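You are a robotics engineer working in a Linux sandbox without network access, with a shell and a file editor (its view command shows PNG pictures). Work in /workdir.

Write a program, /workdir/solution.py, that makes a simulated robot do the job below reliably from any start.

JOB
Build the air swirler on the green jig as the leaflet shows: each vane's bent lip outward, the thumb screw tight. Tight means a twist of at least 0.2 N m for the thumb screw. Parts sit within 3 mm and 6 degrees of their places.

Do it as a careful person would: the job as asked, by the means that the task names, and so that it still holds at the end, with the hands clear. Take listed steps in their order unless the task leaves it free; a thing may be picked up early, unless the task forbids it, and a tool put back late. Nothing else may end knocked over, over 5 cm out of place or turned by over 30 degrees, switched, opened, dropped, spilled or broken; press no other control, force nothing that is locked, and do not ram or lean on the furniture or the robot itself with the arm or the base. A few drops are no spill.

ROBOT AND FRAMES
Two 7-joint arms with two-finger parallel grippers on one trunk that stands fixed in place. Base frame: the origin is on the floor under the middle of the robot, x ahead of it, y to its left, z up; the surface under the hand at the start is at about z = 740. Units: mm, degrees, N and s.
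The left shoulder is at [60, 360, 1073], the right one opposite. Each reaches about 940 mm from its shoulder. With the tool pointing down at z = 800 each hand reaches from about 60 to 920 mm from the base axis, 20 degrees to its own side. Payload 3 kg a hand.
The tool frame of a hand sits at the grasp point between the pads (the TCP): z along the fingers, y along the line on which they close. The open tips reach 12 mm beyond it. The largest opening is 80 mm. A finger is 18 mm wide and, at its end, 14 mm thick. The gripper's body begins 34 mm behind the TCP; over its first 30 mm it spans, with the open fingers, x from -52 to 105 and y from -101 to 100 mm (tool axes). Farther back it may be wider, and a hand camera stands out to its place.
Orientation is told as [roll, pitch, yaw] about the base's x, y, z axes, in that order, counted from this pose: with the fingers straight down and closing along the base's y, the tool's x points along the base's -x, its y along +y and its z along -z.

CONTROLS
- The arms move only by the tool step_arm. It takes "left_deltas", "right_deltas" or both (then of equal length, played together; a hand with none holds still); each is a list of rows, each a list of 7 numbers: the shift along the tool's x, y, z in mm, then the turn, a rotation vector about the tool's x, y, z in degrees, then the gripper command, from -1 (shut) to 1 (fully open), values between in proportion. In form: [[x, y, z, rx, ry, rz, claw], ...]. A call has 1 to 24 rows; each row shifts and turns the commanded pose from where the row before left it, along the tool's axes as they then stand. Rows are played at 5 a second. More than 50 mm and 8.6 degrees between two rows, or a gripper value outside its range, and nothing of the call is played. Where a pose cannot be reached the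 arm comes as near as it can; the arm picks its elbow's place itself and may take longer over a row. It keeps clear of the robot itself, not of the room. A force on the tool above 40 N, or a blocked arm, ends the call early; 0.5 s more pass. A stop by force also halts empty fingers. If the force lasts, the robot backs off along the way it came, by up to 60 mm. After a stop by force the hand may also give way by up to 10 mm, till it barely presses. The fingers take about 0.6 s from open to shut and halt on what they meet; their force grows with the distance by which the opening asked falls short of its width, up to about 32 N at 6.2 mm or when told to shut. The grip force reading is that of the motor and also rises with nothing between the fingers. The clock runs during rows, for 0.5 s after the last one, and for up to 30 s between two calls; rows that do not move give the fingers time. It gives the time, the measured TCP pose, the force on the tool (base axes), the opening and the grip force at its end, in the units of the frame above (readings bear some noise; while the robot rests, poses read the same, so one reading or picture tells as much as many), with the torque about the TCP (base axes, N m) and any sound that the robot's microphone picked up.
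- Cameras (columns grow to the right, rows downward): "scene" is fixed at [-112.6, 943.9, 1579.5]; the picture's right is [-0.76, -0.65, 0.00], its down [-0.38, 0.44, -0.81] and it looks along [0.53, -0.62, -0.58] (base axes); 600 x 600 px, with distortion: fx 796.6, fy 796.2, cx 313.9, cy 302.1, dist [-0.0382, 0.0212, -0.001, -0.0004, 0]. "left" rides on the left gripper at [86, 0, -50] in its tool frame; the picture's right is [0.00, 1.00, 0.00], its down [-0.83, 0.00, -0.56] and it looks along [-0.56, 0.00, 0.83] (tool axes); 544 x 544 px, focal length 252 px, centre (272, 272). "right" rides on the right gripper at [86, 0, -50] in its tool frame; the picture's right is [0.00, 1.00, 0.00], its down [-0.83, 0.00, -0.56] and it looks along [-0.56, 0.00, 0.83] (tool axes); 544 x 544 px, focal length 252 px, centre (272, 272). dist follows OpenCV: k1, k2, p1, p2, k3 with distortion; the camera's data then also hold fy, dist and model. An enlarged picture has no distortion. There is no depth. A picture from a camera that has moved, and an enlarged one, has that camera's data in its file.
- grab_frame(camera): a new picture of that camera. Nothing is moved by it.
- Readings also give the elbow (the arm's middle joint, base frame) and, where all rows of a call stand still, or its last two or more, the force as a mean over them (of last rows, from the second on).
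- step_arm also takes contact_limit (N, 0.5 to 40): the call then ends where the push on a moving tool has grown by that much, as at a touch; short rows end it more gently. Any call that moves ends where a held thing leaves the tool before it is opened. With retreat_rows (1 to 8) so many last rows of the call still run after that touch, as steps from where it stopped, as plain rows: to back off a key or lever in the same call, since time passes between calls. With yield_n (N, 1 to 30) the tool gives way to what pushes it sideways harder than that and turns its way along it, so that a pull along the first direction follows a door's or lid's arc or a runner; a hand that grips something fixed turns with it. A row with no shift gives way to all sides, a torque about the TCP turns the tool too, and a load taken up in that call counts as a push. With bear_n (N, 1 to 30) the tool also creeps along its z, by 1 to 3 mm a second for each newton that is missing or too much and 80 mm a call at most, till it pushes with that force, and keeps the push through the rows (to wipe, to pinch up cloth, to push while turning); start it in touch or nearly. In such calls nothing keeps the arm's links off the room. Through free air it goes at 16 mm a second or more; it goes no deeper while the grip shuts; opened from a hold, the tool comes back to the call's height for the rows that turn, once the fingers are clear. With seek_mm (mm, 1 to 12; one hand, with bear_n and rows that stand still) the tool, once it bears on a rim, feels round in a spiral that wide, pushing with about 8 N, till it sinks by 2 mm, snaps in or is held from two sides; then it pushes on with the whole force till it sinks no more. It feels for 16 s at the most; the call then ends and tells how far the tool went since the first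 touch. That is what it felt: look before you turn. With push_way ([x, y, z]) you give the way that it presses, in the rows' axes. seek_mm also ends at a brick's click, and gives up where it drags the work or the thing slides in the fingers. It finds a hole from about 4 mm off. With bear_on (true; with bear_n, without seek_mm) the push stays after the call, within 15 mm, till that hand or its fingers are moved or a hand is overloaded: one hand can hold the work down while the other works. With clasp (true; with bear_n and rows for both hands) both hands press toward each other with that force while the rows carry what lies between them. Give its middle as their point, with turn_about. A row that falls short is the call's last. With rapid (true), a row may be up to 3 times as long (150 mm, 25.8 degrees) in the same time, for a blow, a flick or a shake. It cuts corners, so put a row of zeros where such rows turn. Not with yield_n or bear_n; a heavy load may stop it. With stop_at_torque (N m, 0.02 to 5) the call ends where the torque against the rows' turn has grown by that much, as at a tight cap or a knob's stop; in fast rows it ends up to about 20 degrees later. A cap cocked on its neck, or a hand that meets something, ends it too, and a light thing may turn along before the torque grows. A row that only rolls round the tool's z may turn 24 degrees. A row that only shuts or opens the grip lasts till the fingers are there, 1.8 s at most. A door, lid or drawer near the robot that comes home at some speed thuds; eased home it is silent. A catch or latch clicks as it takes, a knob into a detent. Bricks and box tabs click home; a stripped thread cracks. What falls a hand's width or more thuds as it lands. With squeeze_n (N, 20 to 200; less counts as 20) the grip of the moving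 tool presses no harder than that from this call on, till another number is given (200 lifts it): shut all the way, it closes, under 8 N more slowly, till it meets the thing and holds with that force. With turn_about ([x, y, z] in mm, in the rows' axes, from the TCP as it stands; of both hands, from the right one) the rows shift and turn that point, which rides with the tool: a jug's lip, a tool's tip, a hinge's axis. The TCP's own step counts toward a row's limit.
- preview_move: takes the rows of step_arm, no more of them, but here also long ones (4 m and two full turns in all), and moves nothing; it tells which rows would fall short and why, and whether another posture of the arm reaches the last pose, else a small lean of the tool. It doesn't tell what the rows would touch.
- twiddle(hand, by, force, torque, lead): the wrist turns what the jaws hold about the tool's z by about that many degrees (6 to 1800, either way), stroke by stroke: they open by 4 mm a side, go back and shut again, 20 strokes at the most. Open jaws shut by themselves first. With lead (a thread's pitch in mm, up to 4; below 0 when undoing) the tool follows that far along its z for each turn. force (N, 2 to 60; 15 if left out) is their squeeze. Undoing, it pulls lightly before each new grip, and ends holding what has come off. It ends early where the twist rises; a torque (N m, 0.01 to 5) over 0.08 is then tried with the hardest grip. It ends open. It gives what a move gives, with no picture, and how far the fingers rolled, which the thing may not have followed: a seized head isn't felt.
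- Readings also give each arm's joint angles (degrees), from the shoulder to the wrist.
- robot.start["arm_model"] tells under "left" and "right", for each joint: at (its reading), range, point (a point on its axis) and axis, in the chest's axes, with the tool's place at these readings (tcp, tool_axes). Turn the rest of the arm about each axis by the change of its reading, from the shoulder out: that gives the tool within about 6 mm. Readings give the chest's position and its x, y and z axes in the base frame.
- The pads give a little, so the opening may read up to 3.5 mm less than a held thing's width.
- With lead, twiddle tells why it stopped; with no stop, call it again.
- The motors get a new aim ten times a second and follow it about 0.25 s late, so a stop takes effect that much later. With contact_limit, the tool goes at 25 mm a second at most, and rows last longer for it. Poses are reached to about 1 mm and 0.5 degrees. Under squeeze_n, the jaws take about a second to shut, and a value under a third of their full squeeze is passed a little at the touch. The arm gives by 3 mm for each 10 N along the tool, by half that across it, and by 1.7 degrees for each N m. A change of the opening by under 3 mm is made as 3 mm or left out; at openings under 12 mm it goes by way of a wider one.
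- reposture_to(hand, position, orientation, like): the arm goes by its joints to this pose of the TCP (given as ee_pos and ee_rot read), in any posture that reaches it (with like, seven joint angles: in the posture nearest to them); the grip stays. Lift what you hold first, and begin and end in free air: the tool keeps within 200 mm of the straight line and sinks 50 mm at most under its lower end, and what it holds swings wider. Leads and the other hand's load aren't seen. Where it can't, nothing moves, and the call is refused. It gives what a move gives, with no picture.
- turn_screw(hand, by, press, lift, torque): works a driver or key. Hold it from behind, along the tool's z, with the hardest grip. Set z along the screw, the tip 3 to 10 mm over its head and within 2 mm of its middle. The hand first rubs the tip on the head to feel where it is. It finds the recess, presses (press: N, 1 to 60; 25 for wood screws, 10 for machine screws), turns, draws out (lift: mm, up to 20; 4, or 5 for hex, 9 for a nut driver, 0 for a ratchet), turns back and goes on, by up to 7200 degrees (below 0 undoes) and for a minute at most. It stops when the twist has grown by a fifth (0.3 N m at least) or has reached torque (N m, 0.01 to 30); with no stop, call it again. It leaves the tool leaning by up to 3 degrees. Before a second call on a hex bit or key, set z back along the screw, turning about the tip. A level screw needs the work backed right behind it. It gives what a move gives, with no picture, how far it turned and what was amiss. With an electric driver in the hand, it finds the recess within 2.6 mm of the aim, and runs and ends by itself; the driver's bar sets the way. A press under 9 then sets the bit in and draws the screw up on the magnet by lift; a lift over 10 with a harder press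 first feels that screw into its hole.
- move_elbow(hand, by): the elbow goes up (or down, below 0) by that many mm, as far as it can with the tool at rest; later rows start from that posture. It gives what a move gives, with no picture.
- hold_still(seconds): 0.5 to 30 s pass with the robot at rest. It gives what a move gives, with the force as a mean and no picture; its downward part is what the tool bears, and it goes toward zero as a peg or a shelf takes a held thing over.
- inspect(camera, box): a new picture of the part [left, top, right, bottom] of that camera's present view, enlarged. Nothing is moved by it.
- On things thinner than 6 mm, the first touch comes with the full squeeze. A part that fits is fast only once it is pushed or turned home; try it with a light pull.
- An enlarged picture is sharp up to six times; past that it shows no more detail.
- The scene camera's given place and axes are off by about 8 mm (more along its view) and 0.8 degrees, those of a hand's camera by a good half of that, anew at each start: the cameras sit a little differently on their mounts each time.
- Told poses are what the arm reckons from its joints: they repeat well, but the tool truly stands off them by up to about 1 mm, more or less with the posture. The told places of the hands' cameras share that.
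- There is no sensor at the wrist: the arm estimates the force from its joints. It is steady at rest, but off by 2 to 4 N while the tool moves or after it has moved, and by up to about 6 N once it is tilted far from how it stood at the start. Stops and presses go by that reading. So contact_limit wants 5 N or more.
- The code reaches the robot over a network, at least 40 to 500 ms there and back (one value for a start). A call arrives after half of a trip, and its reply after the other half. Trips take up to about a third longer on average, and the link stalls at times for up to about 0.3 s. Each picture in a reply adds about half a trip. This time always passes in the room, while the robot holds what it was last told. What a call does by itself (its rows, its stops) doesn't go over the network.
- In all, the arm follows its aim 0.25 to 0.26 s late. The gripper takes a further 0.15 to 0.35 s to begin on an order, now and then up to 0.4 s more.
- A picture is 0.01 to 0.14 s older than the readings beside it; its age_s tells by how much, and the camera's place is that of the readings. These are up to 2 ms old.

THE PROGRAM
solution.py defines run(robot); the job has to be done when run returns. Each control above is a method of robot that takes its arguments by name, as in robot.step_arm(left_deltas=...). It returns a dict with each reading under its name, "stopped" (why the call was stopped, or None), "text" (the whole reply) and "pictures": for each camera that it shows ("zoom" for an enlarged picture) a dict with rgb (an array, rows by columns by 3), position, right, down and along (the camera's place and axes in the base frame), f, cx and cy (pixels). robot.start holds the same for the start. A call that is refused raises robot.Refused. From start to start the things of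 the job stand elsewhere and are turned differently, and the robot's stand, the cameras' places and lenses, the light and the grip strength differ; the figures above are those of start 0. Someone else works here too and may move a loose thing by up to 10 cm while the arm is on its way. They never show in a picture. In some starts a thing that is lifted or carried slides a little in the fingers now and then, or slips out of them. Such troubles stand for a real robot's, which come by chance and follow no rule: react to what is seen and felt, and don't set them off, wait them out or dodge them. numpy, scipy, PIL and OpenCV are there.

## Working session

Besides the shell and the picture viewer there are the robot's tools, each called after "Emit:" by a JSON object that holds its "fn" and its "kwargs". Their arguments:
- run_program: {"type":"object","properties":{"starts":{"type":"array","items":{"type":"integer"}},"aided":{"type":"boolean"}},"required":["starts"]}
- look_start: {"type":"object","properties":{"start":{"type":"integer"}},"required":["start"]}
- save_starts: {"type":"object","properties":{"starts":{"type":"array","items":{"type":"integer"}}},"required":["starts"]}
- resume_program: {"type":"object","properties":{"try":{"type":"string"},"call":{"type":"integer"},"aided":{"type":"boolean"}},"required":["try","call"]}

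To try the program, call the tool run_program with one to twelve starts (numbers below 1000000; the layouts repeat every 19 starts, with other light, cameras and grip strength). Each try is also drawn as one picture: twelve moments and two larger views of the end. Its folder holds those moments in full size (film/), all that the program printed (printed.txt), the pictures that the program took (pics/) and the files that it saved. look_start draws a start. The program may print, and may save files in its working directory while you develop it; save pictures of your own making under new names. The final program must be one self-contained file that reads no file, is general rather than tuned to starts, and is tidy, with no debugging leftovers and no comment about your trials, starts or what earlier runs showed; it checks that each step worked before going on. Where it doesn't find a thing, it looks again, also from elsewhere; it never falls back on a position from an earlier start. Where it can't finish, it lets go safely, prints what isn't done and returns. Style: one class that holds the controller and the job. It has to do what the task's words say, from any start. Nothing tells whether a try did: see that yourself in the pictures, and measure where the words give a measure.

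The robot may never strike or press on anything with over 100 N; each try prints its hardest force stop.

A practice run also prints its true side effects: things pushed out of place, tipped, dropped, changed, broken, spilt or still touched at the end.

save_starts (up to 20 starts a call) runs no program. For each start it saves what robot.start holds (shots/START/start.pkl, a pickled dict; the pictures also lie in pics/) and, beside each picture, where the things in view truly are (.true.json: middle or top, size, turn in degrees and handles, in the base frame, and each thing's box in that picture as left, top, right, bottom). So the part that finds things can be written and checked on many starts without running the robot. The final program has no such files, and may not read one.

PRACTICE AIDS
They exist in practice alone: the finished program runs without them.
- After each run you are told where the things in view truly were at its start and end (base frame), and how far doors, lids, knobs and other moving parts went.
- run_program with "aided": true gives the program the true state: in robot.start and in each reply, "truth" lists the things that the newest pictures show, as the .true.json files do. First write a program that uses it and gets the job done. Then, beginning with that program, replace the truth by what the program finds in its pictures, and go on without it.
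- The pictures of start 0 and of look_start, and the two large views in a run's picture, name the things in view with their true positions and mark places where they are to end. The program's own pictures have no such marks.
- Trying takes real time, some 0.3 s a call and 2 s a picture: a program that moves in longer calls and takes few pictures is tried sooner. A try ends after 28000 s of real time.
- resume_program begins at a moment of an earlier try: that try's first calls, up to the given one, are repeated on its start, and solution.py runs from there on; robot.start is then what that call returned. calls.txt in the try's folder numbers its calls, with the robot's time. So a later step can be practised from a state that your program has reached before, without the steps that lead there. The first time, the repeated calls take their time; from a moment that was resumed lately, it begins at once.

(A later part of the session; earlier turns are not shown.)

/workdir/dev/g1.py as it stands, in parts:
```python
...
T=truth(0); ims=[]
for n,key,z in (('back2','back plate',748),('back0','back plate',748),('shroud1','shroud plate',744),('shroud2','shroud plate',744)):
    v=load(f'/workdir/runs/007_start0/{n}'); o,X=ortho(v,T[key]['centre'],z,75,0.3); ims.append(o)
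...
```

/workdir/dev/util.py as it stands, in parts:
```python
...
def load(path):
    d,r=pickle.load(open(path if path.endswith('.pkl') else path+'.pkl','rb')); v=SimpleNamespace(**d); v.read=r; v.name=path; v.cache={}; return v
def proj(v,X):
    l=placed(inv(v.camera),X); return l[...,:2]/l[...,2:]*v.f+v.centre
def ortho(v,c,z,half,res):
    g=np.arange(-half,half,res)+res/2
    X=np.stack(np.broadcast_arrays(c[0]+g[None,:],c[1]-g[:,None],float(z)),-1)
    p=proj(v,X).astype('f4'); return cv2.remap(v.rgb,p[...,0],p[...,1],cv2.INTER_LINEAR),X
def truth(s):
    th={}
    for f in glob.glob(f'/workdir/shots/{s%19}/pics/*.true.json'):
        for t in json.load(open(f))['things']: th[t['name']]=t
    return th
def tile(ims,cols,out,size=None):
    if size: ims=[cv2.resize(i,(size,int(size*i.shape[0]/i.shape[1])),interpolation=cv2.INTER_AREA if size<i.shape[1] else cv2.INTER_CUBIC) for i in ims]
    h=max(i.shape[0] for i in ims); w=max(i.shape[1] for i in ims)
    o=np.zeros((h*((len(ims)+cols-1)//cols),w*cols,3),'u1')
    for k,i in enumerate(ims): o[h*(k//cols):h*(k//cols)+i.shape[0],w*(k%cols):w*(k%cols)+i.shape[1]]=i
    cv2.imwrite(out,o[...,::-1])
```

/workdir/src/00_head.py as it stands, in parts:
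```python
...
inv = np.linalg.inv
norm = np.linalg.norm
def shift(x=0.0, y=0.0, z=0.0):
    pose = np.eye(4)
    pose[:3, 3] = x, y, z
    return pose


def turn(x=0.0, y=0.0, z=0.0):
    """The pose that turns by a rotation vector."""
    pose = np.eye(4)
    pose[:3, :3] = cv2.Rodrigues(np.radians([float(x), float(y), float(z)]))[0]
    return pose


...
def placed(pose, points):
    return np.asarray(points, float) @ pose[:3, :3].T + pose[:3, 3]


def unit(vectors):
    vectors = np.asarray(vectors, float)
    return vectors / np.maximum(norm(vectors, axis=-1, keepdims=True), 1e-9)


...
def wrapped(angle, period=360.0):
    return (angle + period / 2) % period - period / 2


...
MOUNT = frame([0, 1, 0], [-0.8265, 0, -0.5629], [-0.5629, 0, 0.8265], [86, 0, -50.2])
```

View /tmp/a.png

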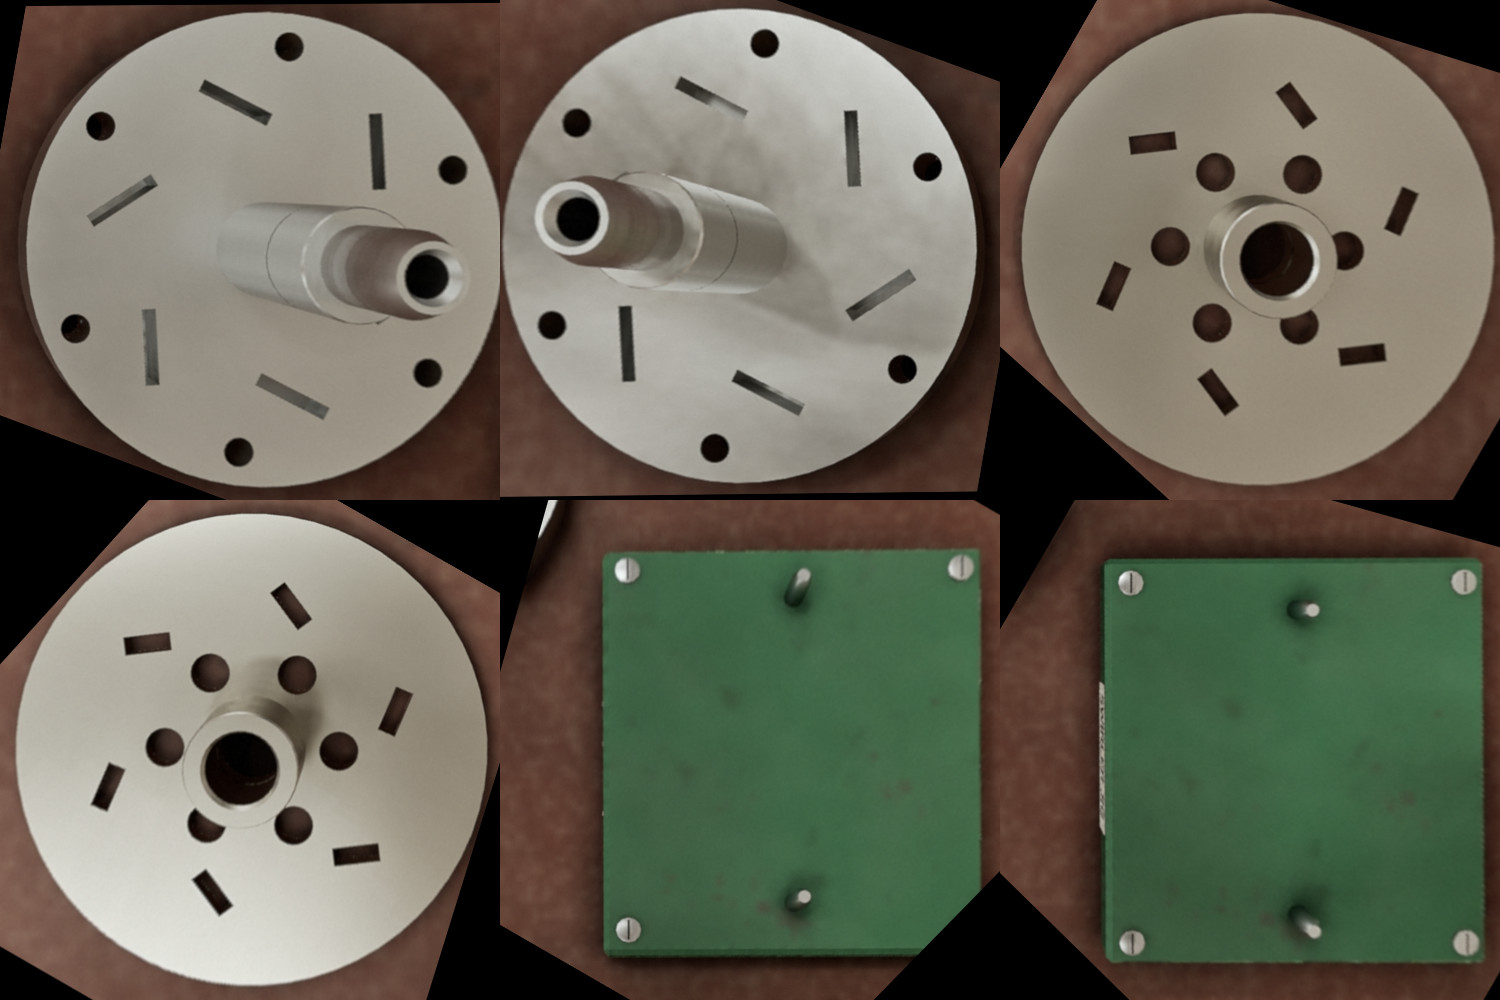

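```bash
cd /workdir; cat > dev/ba.py <<'E'
from util import *
from scipy.optimize import least_squares
from scipy.sparse import lil_matrix
def circ(c,r,n,bright):  # bright: +1 inside bright, -1 outside bright
    a=(np.arange(n)+.5)*2*np.pi/n; o=np.c_[np.cos(a),np.sin(a),0*a]
    return np.c_[np.array(c)+r*o,-o[:,1],o[:,0],0*a,-bright*o]
def seg(p,q,n,toward=(0,0,0),m=0.12):
    t=np.linspace(m,1-m,n)[:,None]; p=np.array(p,float);q=np.array(q,float)
    return np.c_[p+(q-p)*t,np.tile(unit(q-p),(n,1)),np.tile(toward,(n,1))]
def rect(l,w,z,nl,nw,bright):
    b=bright
    return np.r_[seg([-l/2,-w/2,z],[l/2,-w/2,z],nl,[0,b,0]),seg([-l/2,w/2,z],[l/2,w/2,z],nl,[0,-b,0]),seg([-l/2,-w/2,z],[-l/2,w/2,z],nw,[b,0,0],.35 if nw<3 else .12),seg([l/2,-w/2,z],[l/2,w/2,z],nw,[-b,0,0],.35 if nw<3 else .12)]
def moved(P,e): return np.c_[placed(P,e[:,:3]),e[:,3:6]@P[:3,:3].T,e[:,6:9]@P[:3,:3].T]
def sil(eye,r,z0,z1,n,c=(0,0),bright=0):
    d=eye[:2]-c; a=np.arctan2(d[1],d[0]); b=np.arccos(min(1,r/norm(d))); out=[]
    for s in (-1,1):
        o=np.array([np.cos(a+s*b),np.sin(a+s*b),0]); p=np.array([*c,0])+r*o
        out.append(seg(p+[0,0,z0],p+[0,0,z1],n,-bright*o))
    return np.vstack(out)
def hid_cyl(eye,P,r,z0,z1,c=(0,0)):
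    d=eye-P; p=P[:,:2]-c; a=(d[:,:2]**2).sum(1)+1e-9; b=(p*d[:,:2]).sum(1); cc=(p*p).sum(1)-r*r; D=b*b-a*cc
    s=np.sqrt(np.maximum(D,0)); t0=(-b-s)/a; t1=(-b+s)/a
    u0=(z0-P[:,2])/d[:,2]; u1=(z1-P[:,2])/d[:,2]
    return (D>0)&(np.maximum(np.maximum(t0,np.minimum(u0,u1)),1e-3)<np.minimum(np.minimum(t1,np.maximum(u0,u1)),1))
def find(v,E,reach,sig=1.0):
    """E in world; returns ok, pixel, normal, mm per px"""
    p=proj(v,E[:,:3]); t=unit(proj(v,E[:,:3]+.2*E[:,3:6])-p); n=np.c_[-t[:,1],t[:,0]]
    pol=np.sign(((proj(v,E[:,:3]+.2*E[:,6:9])-p)*n).sum(1))*(np.abs(E[:,6:9]).sum(1)>0)
    k=placed(inv(v.camera),E[:,:3])[:,2]/v.f
    L=max(reach/np.median(k),2.5); st=max(0.5,L/24); s=np.arange(-int(L/st)-6,int(L/st)+7)*st
    img=v.rgb.astype('f4'); prof=0
    if st>0.75: img=cv2.GaussianBlur(img,(0,0),st*.6)
    for a in (-2,-1,0,1,2):
        q=(p[:,None]+a*t[:,None]*max(1,st)+s[None,:,None]*n[:,None]).astype('f4'); prof=prof+np.stack([ndimage.map_coordinates(img[...,c],[q[...,1],q[...,0]],order=1,mode='nearest') for c in range(3)],-1)/5
    g=ndimage.gaussian_filter1d(prof,max(1.2,sig/st),axis=1,order=1)
    sc=np.where(pol[:,None]!=0,pol[:,None]*g.mean(2),norm(g,axis=2)/1.73)
    w=sc*np.exp(-.5*(s/L)**2); pk=(sc>=np.roll(sc,1,1))&(sc>=np.roll(sc,-1,1))&(np.abs(s)<=L); w=np.where(pk,w,-1e9)
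    i=w.argmax(1); r=np.arange(len(E)); i=np.clip(i,1,len(s)-2); a,b,c=sc[r,i-1],sc[r,i],sc[r,i+1]
    off=s[i]+st*np.clip(.5*(a-c)/np.minimum(a-2*b+c,-1e-6),-1,1)
    H=v.rgb.shape[0]; ok=(w.max(1)>0.8)&(p>4).all(1)&(p<H-5).all(1)
    return ok,p+off[:,None]*n,n,k
def P6(x): return shift(*x[:3])@turn(*x[3:6])
class BA:
    def __init__(s): s.x=[];s.prior=[];s.sig=[];s.idx={};s.obs=[]
    def add(s,name,val,sig):
        if name not in s.idx:
            val=np.atleast_1d(val).astype(float); s.idx[name]=np.arange(len(s.x),len(s.x)+len(val)); s.x+=list(val); s.prior+=list(val); s.sig+=list(np.broadcast_to(sig,val.shape))
        return name
    def get(s,n): return np.array(s.x)[s.idx[n]]
    def edges(s,o,x):
        v=o['v']; g={k:x[s.idx[o['shape']+'.'+k]][0] for k in o['keys']}
        tool=v.tool@P6(x[s.idx[o['kin']]]); v.camera=tool@MOUNT@P6(x[s.idx[o['mount']]])
        if o['pose'] is None: P=tool
        else:
            q=x[s.idx[o['pose']]]; P=shift(*q[:3])@turn(z=q[5])@turn(q[3],q[4])
            if o.get('held'): P=tool@P
        E,vis=o['fn'](SimpleNamespace(**g),placed(inv(P),v.camera[:3,3]),v)
        return moved(P,E),vis
    def deps(s,o): return np.concatenate([s.idx[o['shape']+'.'+k] for k in o['keys']]+[s.idx[o[k]] for k in ('kin','mount','pose') if o[k]])
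    def res(s,o,x):
        E,_=s.edges(o,x); ok,p,n,k=o['m']
        return (((proj(o['v'],E[:,:3])-p)*n).sum(1)*k)[ok]
    def solve(s,reaches,sig=0.15):
        for reach in reaches:
            x=np.array(s.x); H=np.diag(1/np.array(s.sig)**2); b=-(x-s.prior)/np.array(s.sig)**2; allr=[]
            for o in s.obs:
                E,vis=s.edges(o,x); ok,p,n,k=find(o['v'],E,reach); o['m']=(ok&vis,p,n,k)
                r=s.res(o,x); d=s.deps(o); J=np.zeros((len(r),len(d)))
                for a,i in enumerate(d):
                    y=x.copy(); y[i]+=1e-3; J[:,a]=(s.res(o,y)-r)/1e-3
                c=max(reach/3,0.1); w=1/(1+(r/c)**2)**2/max(sig,reach/4)**2
                H[np.ix_(d,d)]+=J.T@(J*w[:,None]); b[d]-=J.T@(w*r); allr.append(r); o['r']=r
            s.x=list(x+np.linalg.solve(H,b))
        s.sd=np.sqrt(np.diag(inv(H))); print('med res',np.median(np.abs(np.concatenate(allr))).round(3))
    def draw(s,o,scale=1):
        E,vis=s.edges(o,np.array(s.x)); im=cv2.resize(o['v'].rgb,None,fx=scale,fy=scale,interpolation=cv2.INTER_CUBIC)
        for p,ok in zip(proj(o['v'],E[:,:3]),vis):
            if ok: cv2.circle(im,tuple(np.round(((p+.5)*scale-.5)*16).astype(int).tolist()),16,(0,255,0),-1,cv2.LINE_AA,4)
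        return im
    def show(s,pat):
        print('; '.join(f"{k} {' '.join('%.2f'%a for a in s.get(k))} ±{s.sd[i].max():.2f}" for k,i in s.idx.items() if re.match(pat,k)))
G={}
G['back']=dict(R=70,t=8,rh=61,hr=4.3,rs=45,a=18.5,d=52,l=22.5,w=3.8,top=66,tr=7.3,ti=4.3,r2=9.3,r1=13)
def back(g,eye,v):
    one=np.r_[circ([g.rh,0,g.t],g.hr,14,-1),moved(turn(z=g.a)@shift(g.rs)@turn(z=g.d),rect(g.l,g.w,g.t,6,1,-1))]
    E=np.vstack([circ([0,0,g.t],g.R,90,1)]+[moved(turn(z=60*k),one) for k in range(6)])
    vis=~(hid_cyl(eye,E[:,:3],15,9,47)|hid_cyl(eye,E[:,:3],11,9,67))
    F=np.r_[circ([0,0,g.top],g.tr,20,0),sil(eye,g.r2,50,62,5),sil(eye,g.r1,22,44,6)]
    return np.r_[E,F],np.r_[vis,np.ones(len(F),bool)]
G['shroud']=dict(R=70,t=3,rh=26,ha=2.6,hr=5.8,rs=44.5,a=18.7,d=52,l=14,w=5.5,top=14,tr=15,ti=10)
def shroud(g,eye,v):
    one=np.r_[moved(turn(z=g.ha),circ([g.rh,0,g.t],g.hr,14,-1)),moved(turn(z=g.a)@shift(g.rs)@turn(z=g.d),rect(g.l,g.w,g.t,5,2,-1))]
    E=np.vstack([circ([0,0,g.t],g.R,90,1)]+[moved(turn(z=60*k),one) for k in range(6)])
    vis=~hid_cyl(eye,E[:,:3],17,4,15)
    F=np.r_[circ([0,0,g.top],g.ti,20,-1),circ([0,0,g.top],g.tr,24,0)]
    return np.r_[E,F],np.r_[vis,np.ones(len(F),bool)]
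G['jig']=dict(sx=66.5,sy=72,sr=5,sz=11,py=61,pz=21,pr=2.3,hx=74,hy=79.5,hz=9)
def jig(g,eye,v):
    E=np.vstack([circ([a*g.sx,b*g.sy,g.sz],g.sr,16,1) for a in(-1,1) for b in (-1,1)]+[circ([0,b*g.py,g.pz],g.pr,12,1) for b in (-1,1)])
    F=rect(2*g.hx,2*g.hy,g.hz,12,12,0); nrm=np.repeat([[0,-1,0],[0,1,0],[-1,0,0],[1,0,0]],12,0)
    return np.r_[E,F],np.r_[np.ones(len(E),bool),((eye-F[:,:3])*nrm).sum(1)<0]
def finger_mask(v,X):
    t=placed(inv(v.tool),X)-[86,0,-50]; ang=np.degrees(np.arctan2(t[:,2],-t[:,0])); y=np.abs(t[:,1]/np.hypot(t[:,0],t[:,2]))*95
    return ~((ang<43)&(y>v.opening/2-10))
def observe(B,name,shape,fn,pose,masked=True):
    v=load(name); run=name.split('/')[-2]
    for k,val in G[shape].items(): B.add(shape+'.'+k,val,3)
    o=dict(v=v,shape=shape,keys=list(G[shape]),fn=fn,pose=pose,mount=B.add(f'mount.{run}.{v.hand}',np.zeros(6),[3,3,3,.4,.4,.4]),kin=B.add('kin.'+name,np.zeros(6),[.4,.4,.4,.05,.05,.05]))
    B.obs.append(o); return o
E
cat > dev/g2.py <<'E'
from ba import *
B=BA(); JJ={0:(636,23),1:(658,119),5:(598,12),8:(656,73),11:(642,1)}
def green(v,c):
    o,X=ortho(v,c,750,120,1.); o=o.astype(float); m=((o[...,1]>o[...,0]*1.15)&(o[...,1]>o[...,2]*1.05))
    l,k=ndimage.label(m); m=l==l[120,120]; r=cv2.minAreaRect(X[m][:,:2].astype('f4')); return r[0],wrapped(r[2],90)
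for s in (0,1,5,8,11):
    T=truth(s); run=f'/workdir/runs/007_start{s}'
    for k,key,fn in (('back','back plate',back),('shroud','shroud plate',shroud)):
        p=B.add(f'pose.{k}{s}',[*T[key]['centre'][:2],740,0,0,T[key]['yaw']],[.35,.35,.01,.001,.001,.4])
        for f in sorted(glob.glob(f'{run}/{k}?.pkl')): observe(B,f,k,fn,p)
# per-view pre-alignment
def prealign(B,obs):
    best=[]
    for o in obs:
        x=np.array(B.x); E,vis=B.edges(o,x); v=o['v']; E=E[vis]
        p=proj(v,E[:,:3]); t=unit(proj(v,E[:,:3]+.2*E[:,3:6])-p); n=np.c_[-t[:,1],t[:,0]]
        print(end='')
B.solve([8,8,6,6,4,4,3,2,2,1.5,1,1,.6,.6,.4,.4]); B.show('back|shroud'); B.show('mount'); B.show('pose')
print([round(float(np.median(np.abs(o['r']))),2) for o in B.obs])
pickle.dump({k:B.get(k) for k in B.idx},open('/tmp/ba1.pkl','wb'))
tile([B.draw(B.obs[i]) for i in (0,2,4,5,9,14)],3,'/tmp/a.png')
E
cd dev; time python3 g2.py
```

```text
med res 0.027
back.R 65.47 ±0.38; back.t 10.23 ±0.50; back.rh 56.37 ±0.33; back.hr 3.95 ±0.02; back.rs 41.27 ±0.24; back.a 18.00 ±0.01; back.d 52.00 ±0.05; back.l 20.99 ±0.12; back.w 3.67 ±0.02; back.top 64.01 ±0.52; back.tr 4.31 ±0.03; back.ti 4.30 ±3.00; back.r2 9.02 ±0.05; back.r1 13.07 ±0.08; shroud.R 65.49 ±0.47; shroud.t 2.30 ±0.61; shroud.rh 24.16 ±0.17; shroud.ha 2.02 ±0.19; shroud.hr 5.39 ±0.04; shroud.rs 41.30 ±0.30; shroud.a 18.02 ±0.19; shroud.d 52.00 ±0.09; shroud.l 12.87 ±0.09; shroud.w 5.03 ±0.04; shroud.top 12.20 ±0.59; shroud.tr 9.56 ±0.07; shroud.ti 9.56 ±0.07
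mount.007_start0.left -0.22 -2.00 14.63 0.26 -0.01 0.23 ±1.19; mount.007_start1.left 3.23 -1.78 0.02 -0.01 -0.12 0.10 ±1.28; mount.007_start5.left -0.52 -1.97 -7.86 -0.48 -0.41 0.05 ±1.33; mount.007_start8.left -1.07 5.13 -1.49 0.38 0.00 0.25 ±1.29; mount.007_start11.left 0.14 4.12 -7.66 -0.08 0.11 -0.75 ±1.32
pose.back0 502.14 135.52 740.00 -0.00 0.00 142.67 ±0.17; pose.shroud0 577.62 441.64 740.00 -0.00 0.00 116.45 ±0.21; pose.back1 686.79 298.59 740.00 -0.00 0.00 -75.87 ±0.17; pose.shroud1 701.96 490.92 740.00 -0.00 -0.00 -121.16 ±0.21; pose.back5 651.04 218.94 740.00 0.00 0.00 164.70 ±0.17; pose.shroud5 592.12 454.20 740.00 -0.00 0.00 115.72 ±0.21; pose.back8 625.40 296.94 740.00 -0.00 -0.00 -22.79 ±0.23; pose.shroud8 630.35 548.29 740.00 0.00 -0.00 -50.99 ±0.26; pose.back11 530.80 172.83 740.00 -0.00 0.00 -121.45 ±0.17; pose.shroud11 502.89 415.78 740.00 -0.00 -0.00 -177.05 ±0.21
[0.04, 0.03, 0.03, 0.03, 0.04, 0.03, 0.03, 0.04, 0.03, 0.03, 0.03, 0.02, 0.02, 0.03, 0.03, 0.03, 0.02, 0.03, 0.02, 0.02, 0.02, 0.02, 0.02, 0.03, 0.03, 0.03, 0.03, 0.02, 0.03, 0.03, 0.03, 0.02, 0.03, 0.02, 0.02, 0.03, 0.02, 0.02, 0.03]
real	0m21.545s
user	0m21.052s
sys	0m0.374s
```

View /tmp/a.png

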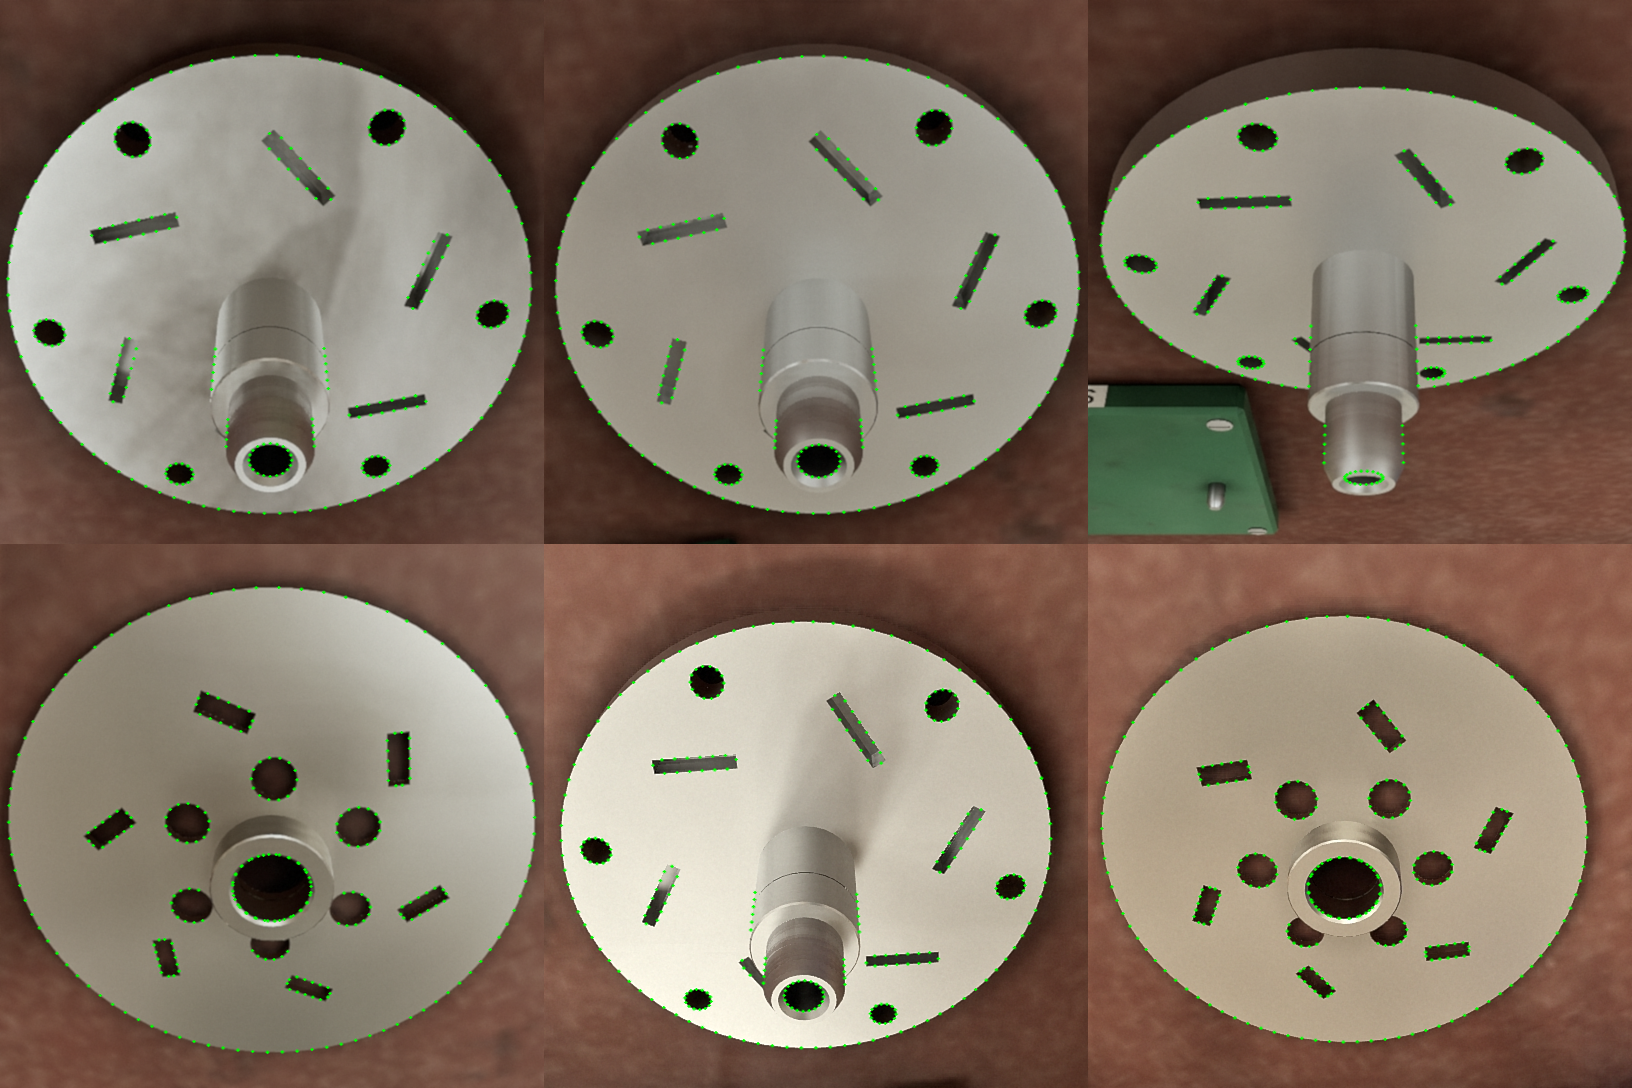

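```bash
cd /workdir/dev; cat >> ba.py <<'E'
G['fin']=dict(d1=9.6,d1b=9.6,x1=9,zt=12,xt=9,d3=14,d3b=14,x3=9,d4=8.6,d4b=8.6,z4=-9,z5=-9,x5=10.5,z7=-9,x7=-9,d6=16,d6b=28,x6=10.5)
def fin(g,eye,v):
    h=v.opening/2; out=[]
    for s in (-1,1):
        y=lambda d:s*(h+d)
        out+=[seg([g.x1,y(g.d1),-7],[g.x1,y(g.d1b),9],12,[0,s,0],0),
              seg([g.xt,y(1.5),g.zt],[g.xt,y(8),g.zt],6,[0,0,1],0),
              seg([g.x3,y(g.d3),-6],[g.x3,y(g.d3b),9],10,[0,-s,0],0),
              seg([-7,y(g.d4),g.z4],[7,y(g.d4b),g.z4],10,[0,s,0],0),
              seg([g.x7,y(1.5),g.z7],[g.x7,y(7),g.z7],6,[-1,0,0],0),
              seg([g.x6,y(g.d6),-11],[g.x6,y(g.d6b),-24],10,[0,-s,0],0)]
    E=np.vstack(out); return E,np.ones(len(E),bool)
E
cat > g3.py <<'E'
from ba import *
X=pickle.load(open('/tmp/ba1.pkl','rb')); ims=[]
for s in (0,5):
  for n in ('-1','0','1'):
    v=load(f'/workdir/runs/007_start{s}/fin_left_{n}'); v.camera=v.tool@MOUNT@P6(X[f'mount.007_start{s}.left'])
    E,_=fin(SimpleNamespace(**G['fin']),None,v); im=v.rgb.copy()
    for p in proj(v,placed(v.tool,E[:,:3])): cv2.circle(im,tuple(np.round(p).astype(int).tolist()),2,(0,255,0),-1)
    ims.append(im); print(v.opening)
tile(ims,3,'/tmp/a.png')
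E
python3 g3.py
```

```text
80.0
3.0
80.0
80.0
2.7
80.0
```

View /tmp/a.png

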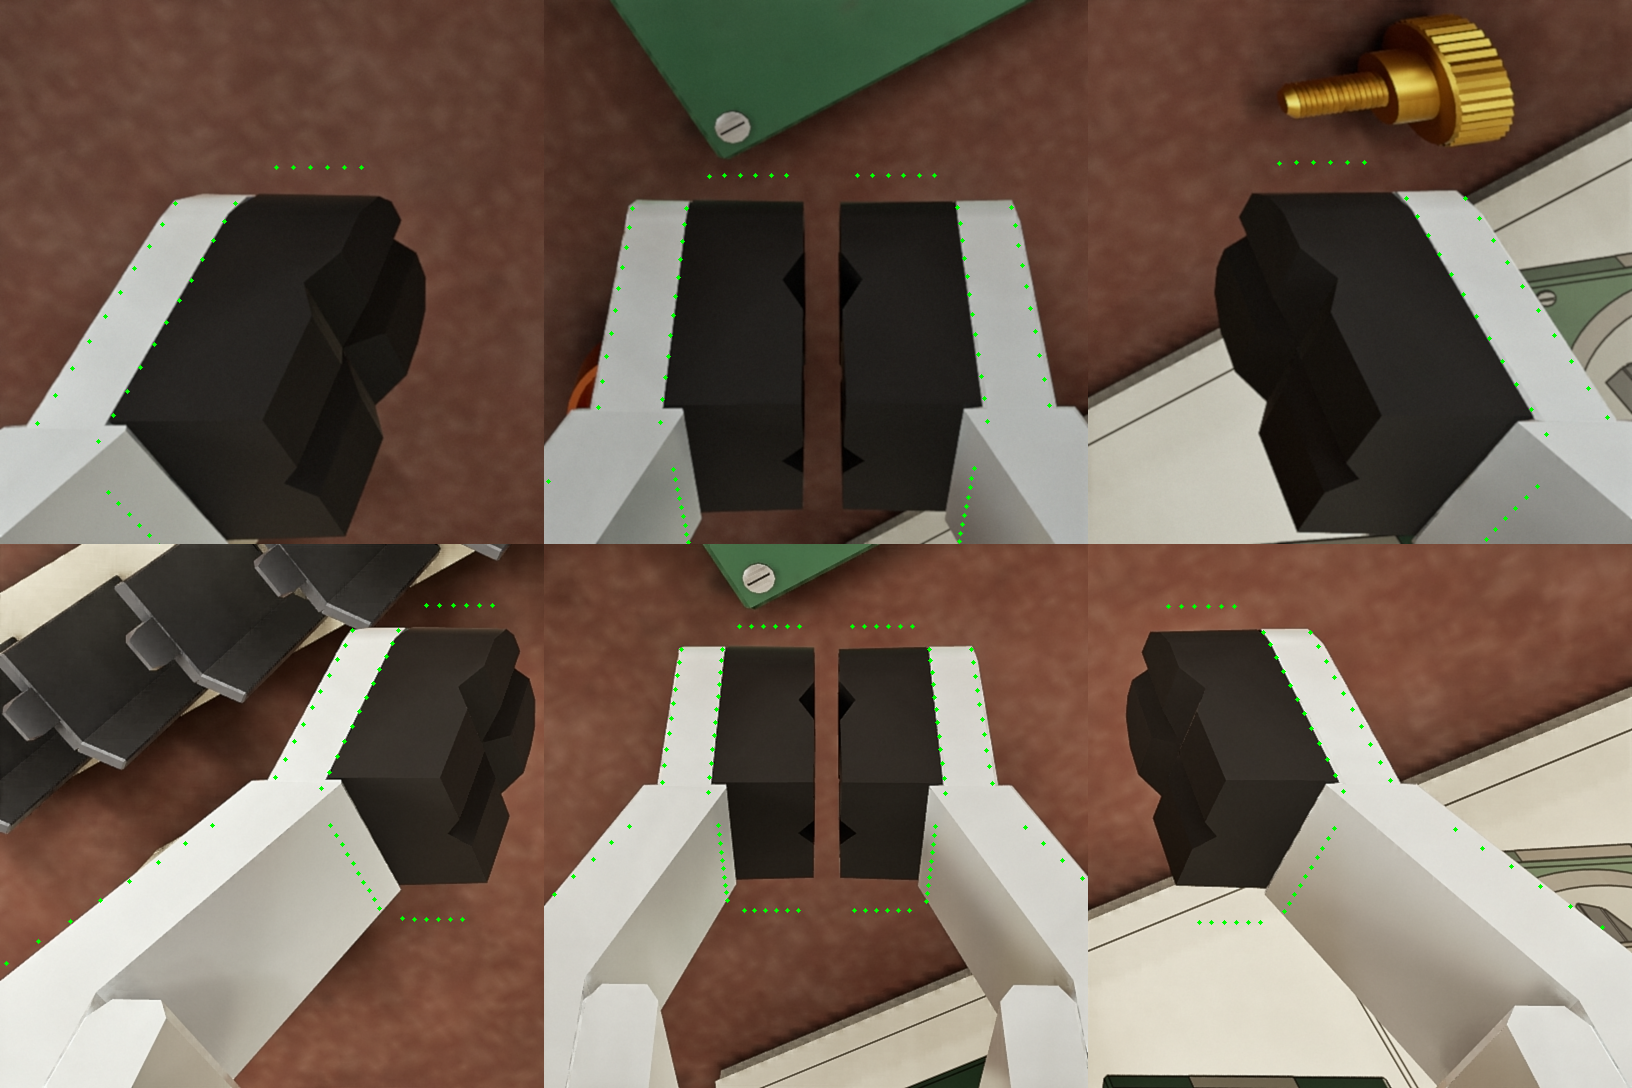

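```bash
cd /workdir/dev; cat >> ba.py <<'E'
G['fin']=dict(d1=9.7,d1b=9.7,x1=9,zt=10.8,xt=7.5,d3=14.3,d3b=14.3,x3=9,d4=8.3,d4b=8.3,z4=-5.5,z7=-5.3,x7=-9,d6=19,d6b=27,x6=10.5,d8=10.5,d8b=17,x8=-10.5)
def fin(g,eye,v):
    h=v.opening/2; out=[]
    for s in (-1,1):
        y=lambda d:s*(h+d)
        out+=[seg([g.x1,y(g.d1),-4],[g.x1,y(g.d1b),7.5],12,[0,s,0],0),
              seg([g.xt,y(2),g.zt],[g.xt,y(8),g.zt],5,[0,0,1],0),
              seg([g.xt,y(10.6),g.zt],[g.xt,y(13.2),g.zt],3,[0,0,-1],0),
              seg([g.x3,y(g.d3),-4],[g.x3,y(g.d3b),7.5],10,[0,-s,0],0),
              seg([-7,y(g.d4),g.z4],[7,y(g.d4b),g.z4],10,[0,s,0],0),
              seg([g.x7,y(1.5),g.z7],[g.x7,y(7),g.z7],6,[-1,0,0],0),
              seg([g.x6,y(g.d6),-9],[g.x6,y(g.d6b),-18],8,[0,-s,0],0),
              seg([g.x8,y(g.d8),-8],[g.x8,y(g.d8b),-16],8,[0,s,0],0)]
    E=np.vstack(out); return E,np.ones(len(E),bool)
E
cat > g4.py <<'E'
from ba import *
X=pickle.load(open('/tmp/ba1.pkl','rb'))
B=BA(); JJ={0:(636,23),1:(658,119),5:(598,12),8:(656,73),11:(642,1)}
for k in ('back','shroud'):
    for n in G[k]: G[k][n]=float(X[k+'.'+n][0])
B.add('back.R',65.5,.02)
def green(v,c):
    o,X=ortho(v,c,750,120,1.); o=o.astype(float); m=((o[...,1]>o[...,0]*1.15)&(o[...,1]>o[...,2]*1.05))
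    l,k=ndimage.label(m); m=l==l[120,120]; r=cv2.minAreaRect(X[m][:,:2].astype('f4')); return r[0],wrapped(r[2],90)
G['jig']=dict(sx=64,sy=69,sr=4.8,sz=12,py=56.4,pz=21,pr=2.2,hx=72,hy=77,hz=10)
for s in JJ:
    T=truth(s); run=f'/workdir/runs/007_start{s}'
    m=B.add(f'mount.007_start{s}.left',np.zeros(6),[4,4,12,.4,.4,.4]); 
    for i,a in zip(B.idx[m],X[m]): B.x[i]=a
    for k,key,fn in (('back','back plate',back),('shroud','shroud plate',shroud)):
        p=B.add(f'pose.{k}{s}',[*T[key]['centre'][:2],740,0,0,T[key]['yaw']],[.35,.35,.01,.001,.001,.4])
        for i,a in zip(B.idx[p],X[p]): B.x[i]=a
        for f in sorted(glob.glob(f'{run}/{k}?.pkl')):
            o=observe(B,f,k,fn,p)
            for i,a in zip(B.idx[o['kin']],X[o['kin']]): B.x[i]=a
B.solve([.4,.4]); 
C=BA()
for k in B.idx:
    if k.startswith('mount'): C.add(k,B.get(k),.01)
for s in JJ:
    run=f'/workdir/runs/007_start{s}'
    v=load(run+'/jig_l1'); v.camera=v.tool@MOUNT@P6(B.get(f'mount.007_start{s}.left')); c,a=green(v,JJ[s])
    p=C.add(f'pose.jig{s}',[*c,740,0,0,a],[5,5,.01,.001,.001,4])
    for f in sorted(glob.glob(f'{run}/jig_l?.pkl')): observe(C,f,'jig',jig,p)
    for f in sorted(glob.glob(f'{run}/fin_left*.pkl')): observe(C,f,'fin',fin,None)
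C.solve([4,4,3,3,2,2,1.5,1,1,.6,.6,.4,.4]); C.show('jig|fin'); C.show('pose')
for k in ('jig','fin'):
    for n in G[k]: G[k][n]=float(C.get(k+'.'+n)[0])
for o in C.obs:
    if o['pose']: B.add(o['pose'],C.get(o['pose']),[5,5,.01,.001,.001,4])
    o2=observe(B,o['v'].name,o['shape'],o['fn'],o['pose'])
B.solve([1,1,.6,.6,.4,.4,.3]); B.show('back|shroud|jig|fin'); B.show('mount'); B.show('pose.jig')
K=np.array([B.get(k) for k in B.idx if k.startswith('kin') and 'fin' not in k]); print('kin rms',K.std(0).round(3))
for sh in G: print(sh,[round(float(np.median(np.abs(o['r']))),2) for o in B.obs if o['shape']==sh])
pickle.dump({k:B.get(k) for k in B.idx},open('/tmp/ba2.pkl','wb'))
J=[o for o in B.obs if o['shape']=='jig'];F=[o for o in B.obs if o['shape']=='fin']
tile([B.draw(o) for o in (J[0],J[7],J[12],F[6],F[7],F[11])],3,'/tmp/a.png')
E
time python3 g4.py
```

```text
med res 0.027
med res 0.07
jig.sx 64.75 ±0.06; jig.sy 69.34 ±0.06; jig.sr 4.52 ±0.01; jig.sz 7.84 ±0.19; jig.py 56.39 ±0.04; jig.pz 21.22 ±0.18; jig.pr 2.15 ±0.01; jig.hx 70.50 ±0.06; jig.hy 75.62 ±0.06; jig.hz 9.08 ±0.19; fin.d1 9.40 ±0.03; fin.d1b 9.41 ±0.03; fin.x1 9.40 ±0.05; fin.zt 12.30 ±0.23; fin.xt 4.75 ±0.30; fin.d3 14.46 ±0.03; fin.d3b 14.37 ±0.03; fin.x3 9.22 ±0.05; fin.d4 7.95 ±0.03; fin.d4b 7.94 ±0.03; fin.z4 -7.18 ±0.04; fin.z7 -4.94 ±0.12; fin.x7 -11.38 ±0.26; fin.d6 16.60 ±0.11; fin.d6b 22.53 ±0.15; fin.x6 9.93 ±0.13; fin.d8 8.80 ±0.08; fin.d8b 13.05 ±0.09; fin.x8 -8.91 ±0.13
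pose.jig0 650.64 20.20 740.00 0.00 -0.00 0.02 ±0.19; pose.jig1 649.05 119.35 740.00 0.00 0.00 -0.03 ±0.19; pose.jig5 599.86 20.15 740.00 0.00 0.00 0.01 ±0.19; pose.jig8 650.73 69.70 740.00 -0.00 0.00 -0.16 ±0.19; pose.jig11 649.90 20.56 740.00 0.00 0.00 0.06 ±0.19
med res 0.03
back.R 65.50 ±0.02; back.t 10.20 ±0.36; back.rh 56.40 ±0.02; back.hr 3.95 ±0.00; back.rs 41.29 ±0.02; back.a 18.00 ±0.01; back.d 52.00 ±0.05; back.l 21.00 ±0.02; back.w 3.68 ±0.01; back.top 64.01 ±0.36; back.tr 4.31 ±0.01; back.ti 4.30 ±3.00; back.r2 9.03 ±0.01; back.r1 13.08 ±0.01; shroud.R 65.49 ±0.10; shroud.t 2.33 ±0.45; shroud.rh 24.16 ±0.04; shroud.ha 2.05 ±0.18; shroud.hr 5.39 ±0.01; shroud.rs 41.30 ±0.06; shroud.a 18.05 ±0.18; shroud.d 52.00 ±0.10; shroud.l 12.87 ±0.03; shroud.w 5.04 ±0.01; shroud.top 12.23 ±0.44; shroud.tr 9.56 ±0.02; shroud.ti 9.55 ±0.02; jig.sx 64.70 ±0.07; jig.sy 69.33 ±0.08; jig.sr 4.51 ±0.02; jig.sz 7.79 ±0.45; jig.py 56.38 ±0.06; jig.pz 21.21 ±0.44; jig.pr 2.14 ±0.01; jig.hx 70.49 ±0.08; jig.hy 75.61 ±0.08; jig.hz 9.08 ±0.45; fin.d1 9.42 ±0.03; fin.d1b 9.43 ±0.03; fin.x1 9.35 ±0.10; fin.zt 10.69 ±0.46; fin.xt 6.89 ±0.37; fin.d3 14.44 ±0.03; fin.d3b 14.35 ±0.04; fin.x3 9.25 ±0.10; fin.d4 8.01 ±0.03; fin.d4b 8.02 ±0.03; fin.z4 -6.89 ±0.36; fin.z7 -6.20 ±0.40; fin.x7 -8.75 ±0.35; fin.d6 16.69 ±0.27; fin.d6b 22.71 ±0.29; fin.x6 9.87 ±0.15; fin.d8 8.78 ±0.21; fin.d8b 13.02 ±0.21; fin.x8 -8.81 ±0.15
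mount.007_start0.left -0.28 -1.85 14.26 0.27 0.03 0.16 ±0.31; mount.007_start1.left 3.44 -1.83 0.22 -0.02 -0.13 0.09 ±0.31; mount.007_start5.left -0.56 -1.84 -8.02 -0.48 -0.43 0.05 ±0.31; mount.007_start8.left -1.35 4.97 -1.43 0.37 0.09 0.12 ±0.31; mount.007_start11.left 0.27 3.99 -7.58 -0.09 0.09 -0.74 ±0.31
pose.jig0 650.70 20.23 740.00 -0.00 -0.00 0.10 ±0.19; pose.jig1 649.05 119.35 740.00 0.00 0.00 -0.05 ±0.19; pose.jig5 599.85 20.15 740.00 0.00 0.00 0.01 ±0.19; pose.jig8 650.73 69.71 740.00 -0.00 0.00 -0.01 ±0.19; pose.jig11 649.90 20.56 740.00 0.00 0.00 0.03 ±0.19
kin rms [0.19  0.154 0.273 0.028 0.027 0.009]
back [0.04, 0.03, 0.03, 0.03, 0.04, 0.03, 0.03, 0.03, 0.02, 0.02, 0.03, 0.03, 0.02, 0.02, 0.02, 0.03, 0.03, 0.03, 0.02, 0.02, 0.03, 0.02, 0.03, 0.03]
shroud [0.03, 0.03, 0.04, 0.03, 0.03, 0.03, 0.02, 0.02, 0.03, 0.03, 0.03, 0.03, 0.02, 0.02, 0.03]
jig [0.1, 0.1, 0.1, 0.06, 0.05, 0.14, 0.06, 0.1, 0.08, 0.05, 0.12, 0.05, 0.08, 0.08, 0.04, 0.13, 0.05, 0.06, 0.09, 0.05, 0.15, 0.06, 0.08, 0.1, 0.06]
fin [0.04, 0.03, 0.06, 0.04, 0.03, 0.03, 0.03, 0.03, 0.04, 0.04, 0.04, 0.03, 0.03, 0.03, 0.04]
real	0m24.145s
user	0m24.145s
sys	0m0.347s
```

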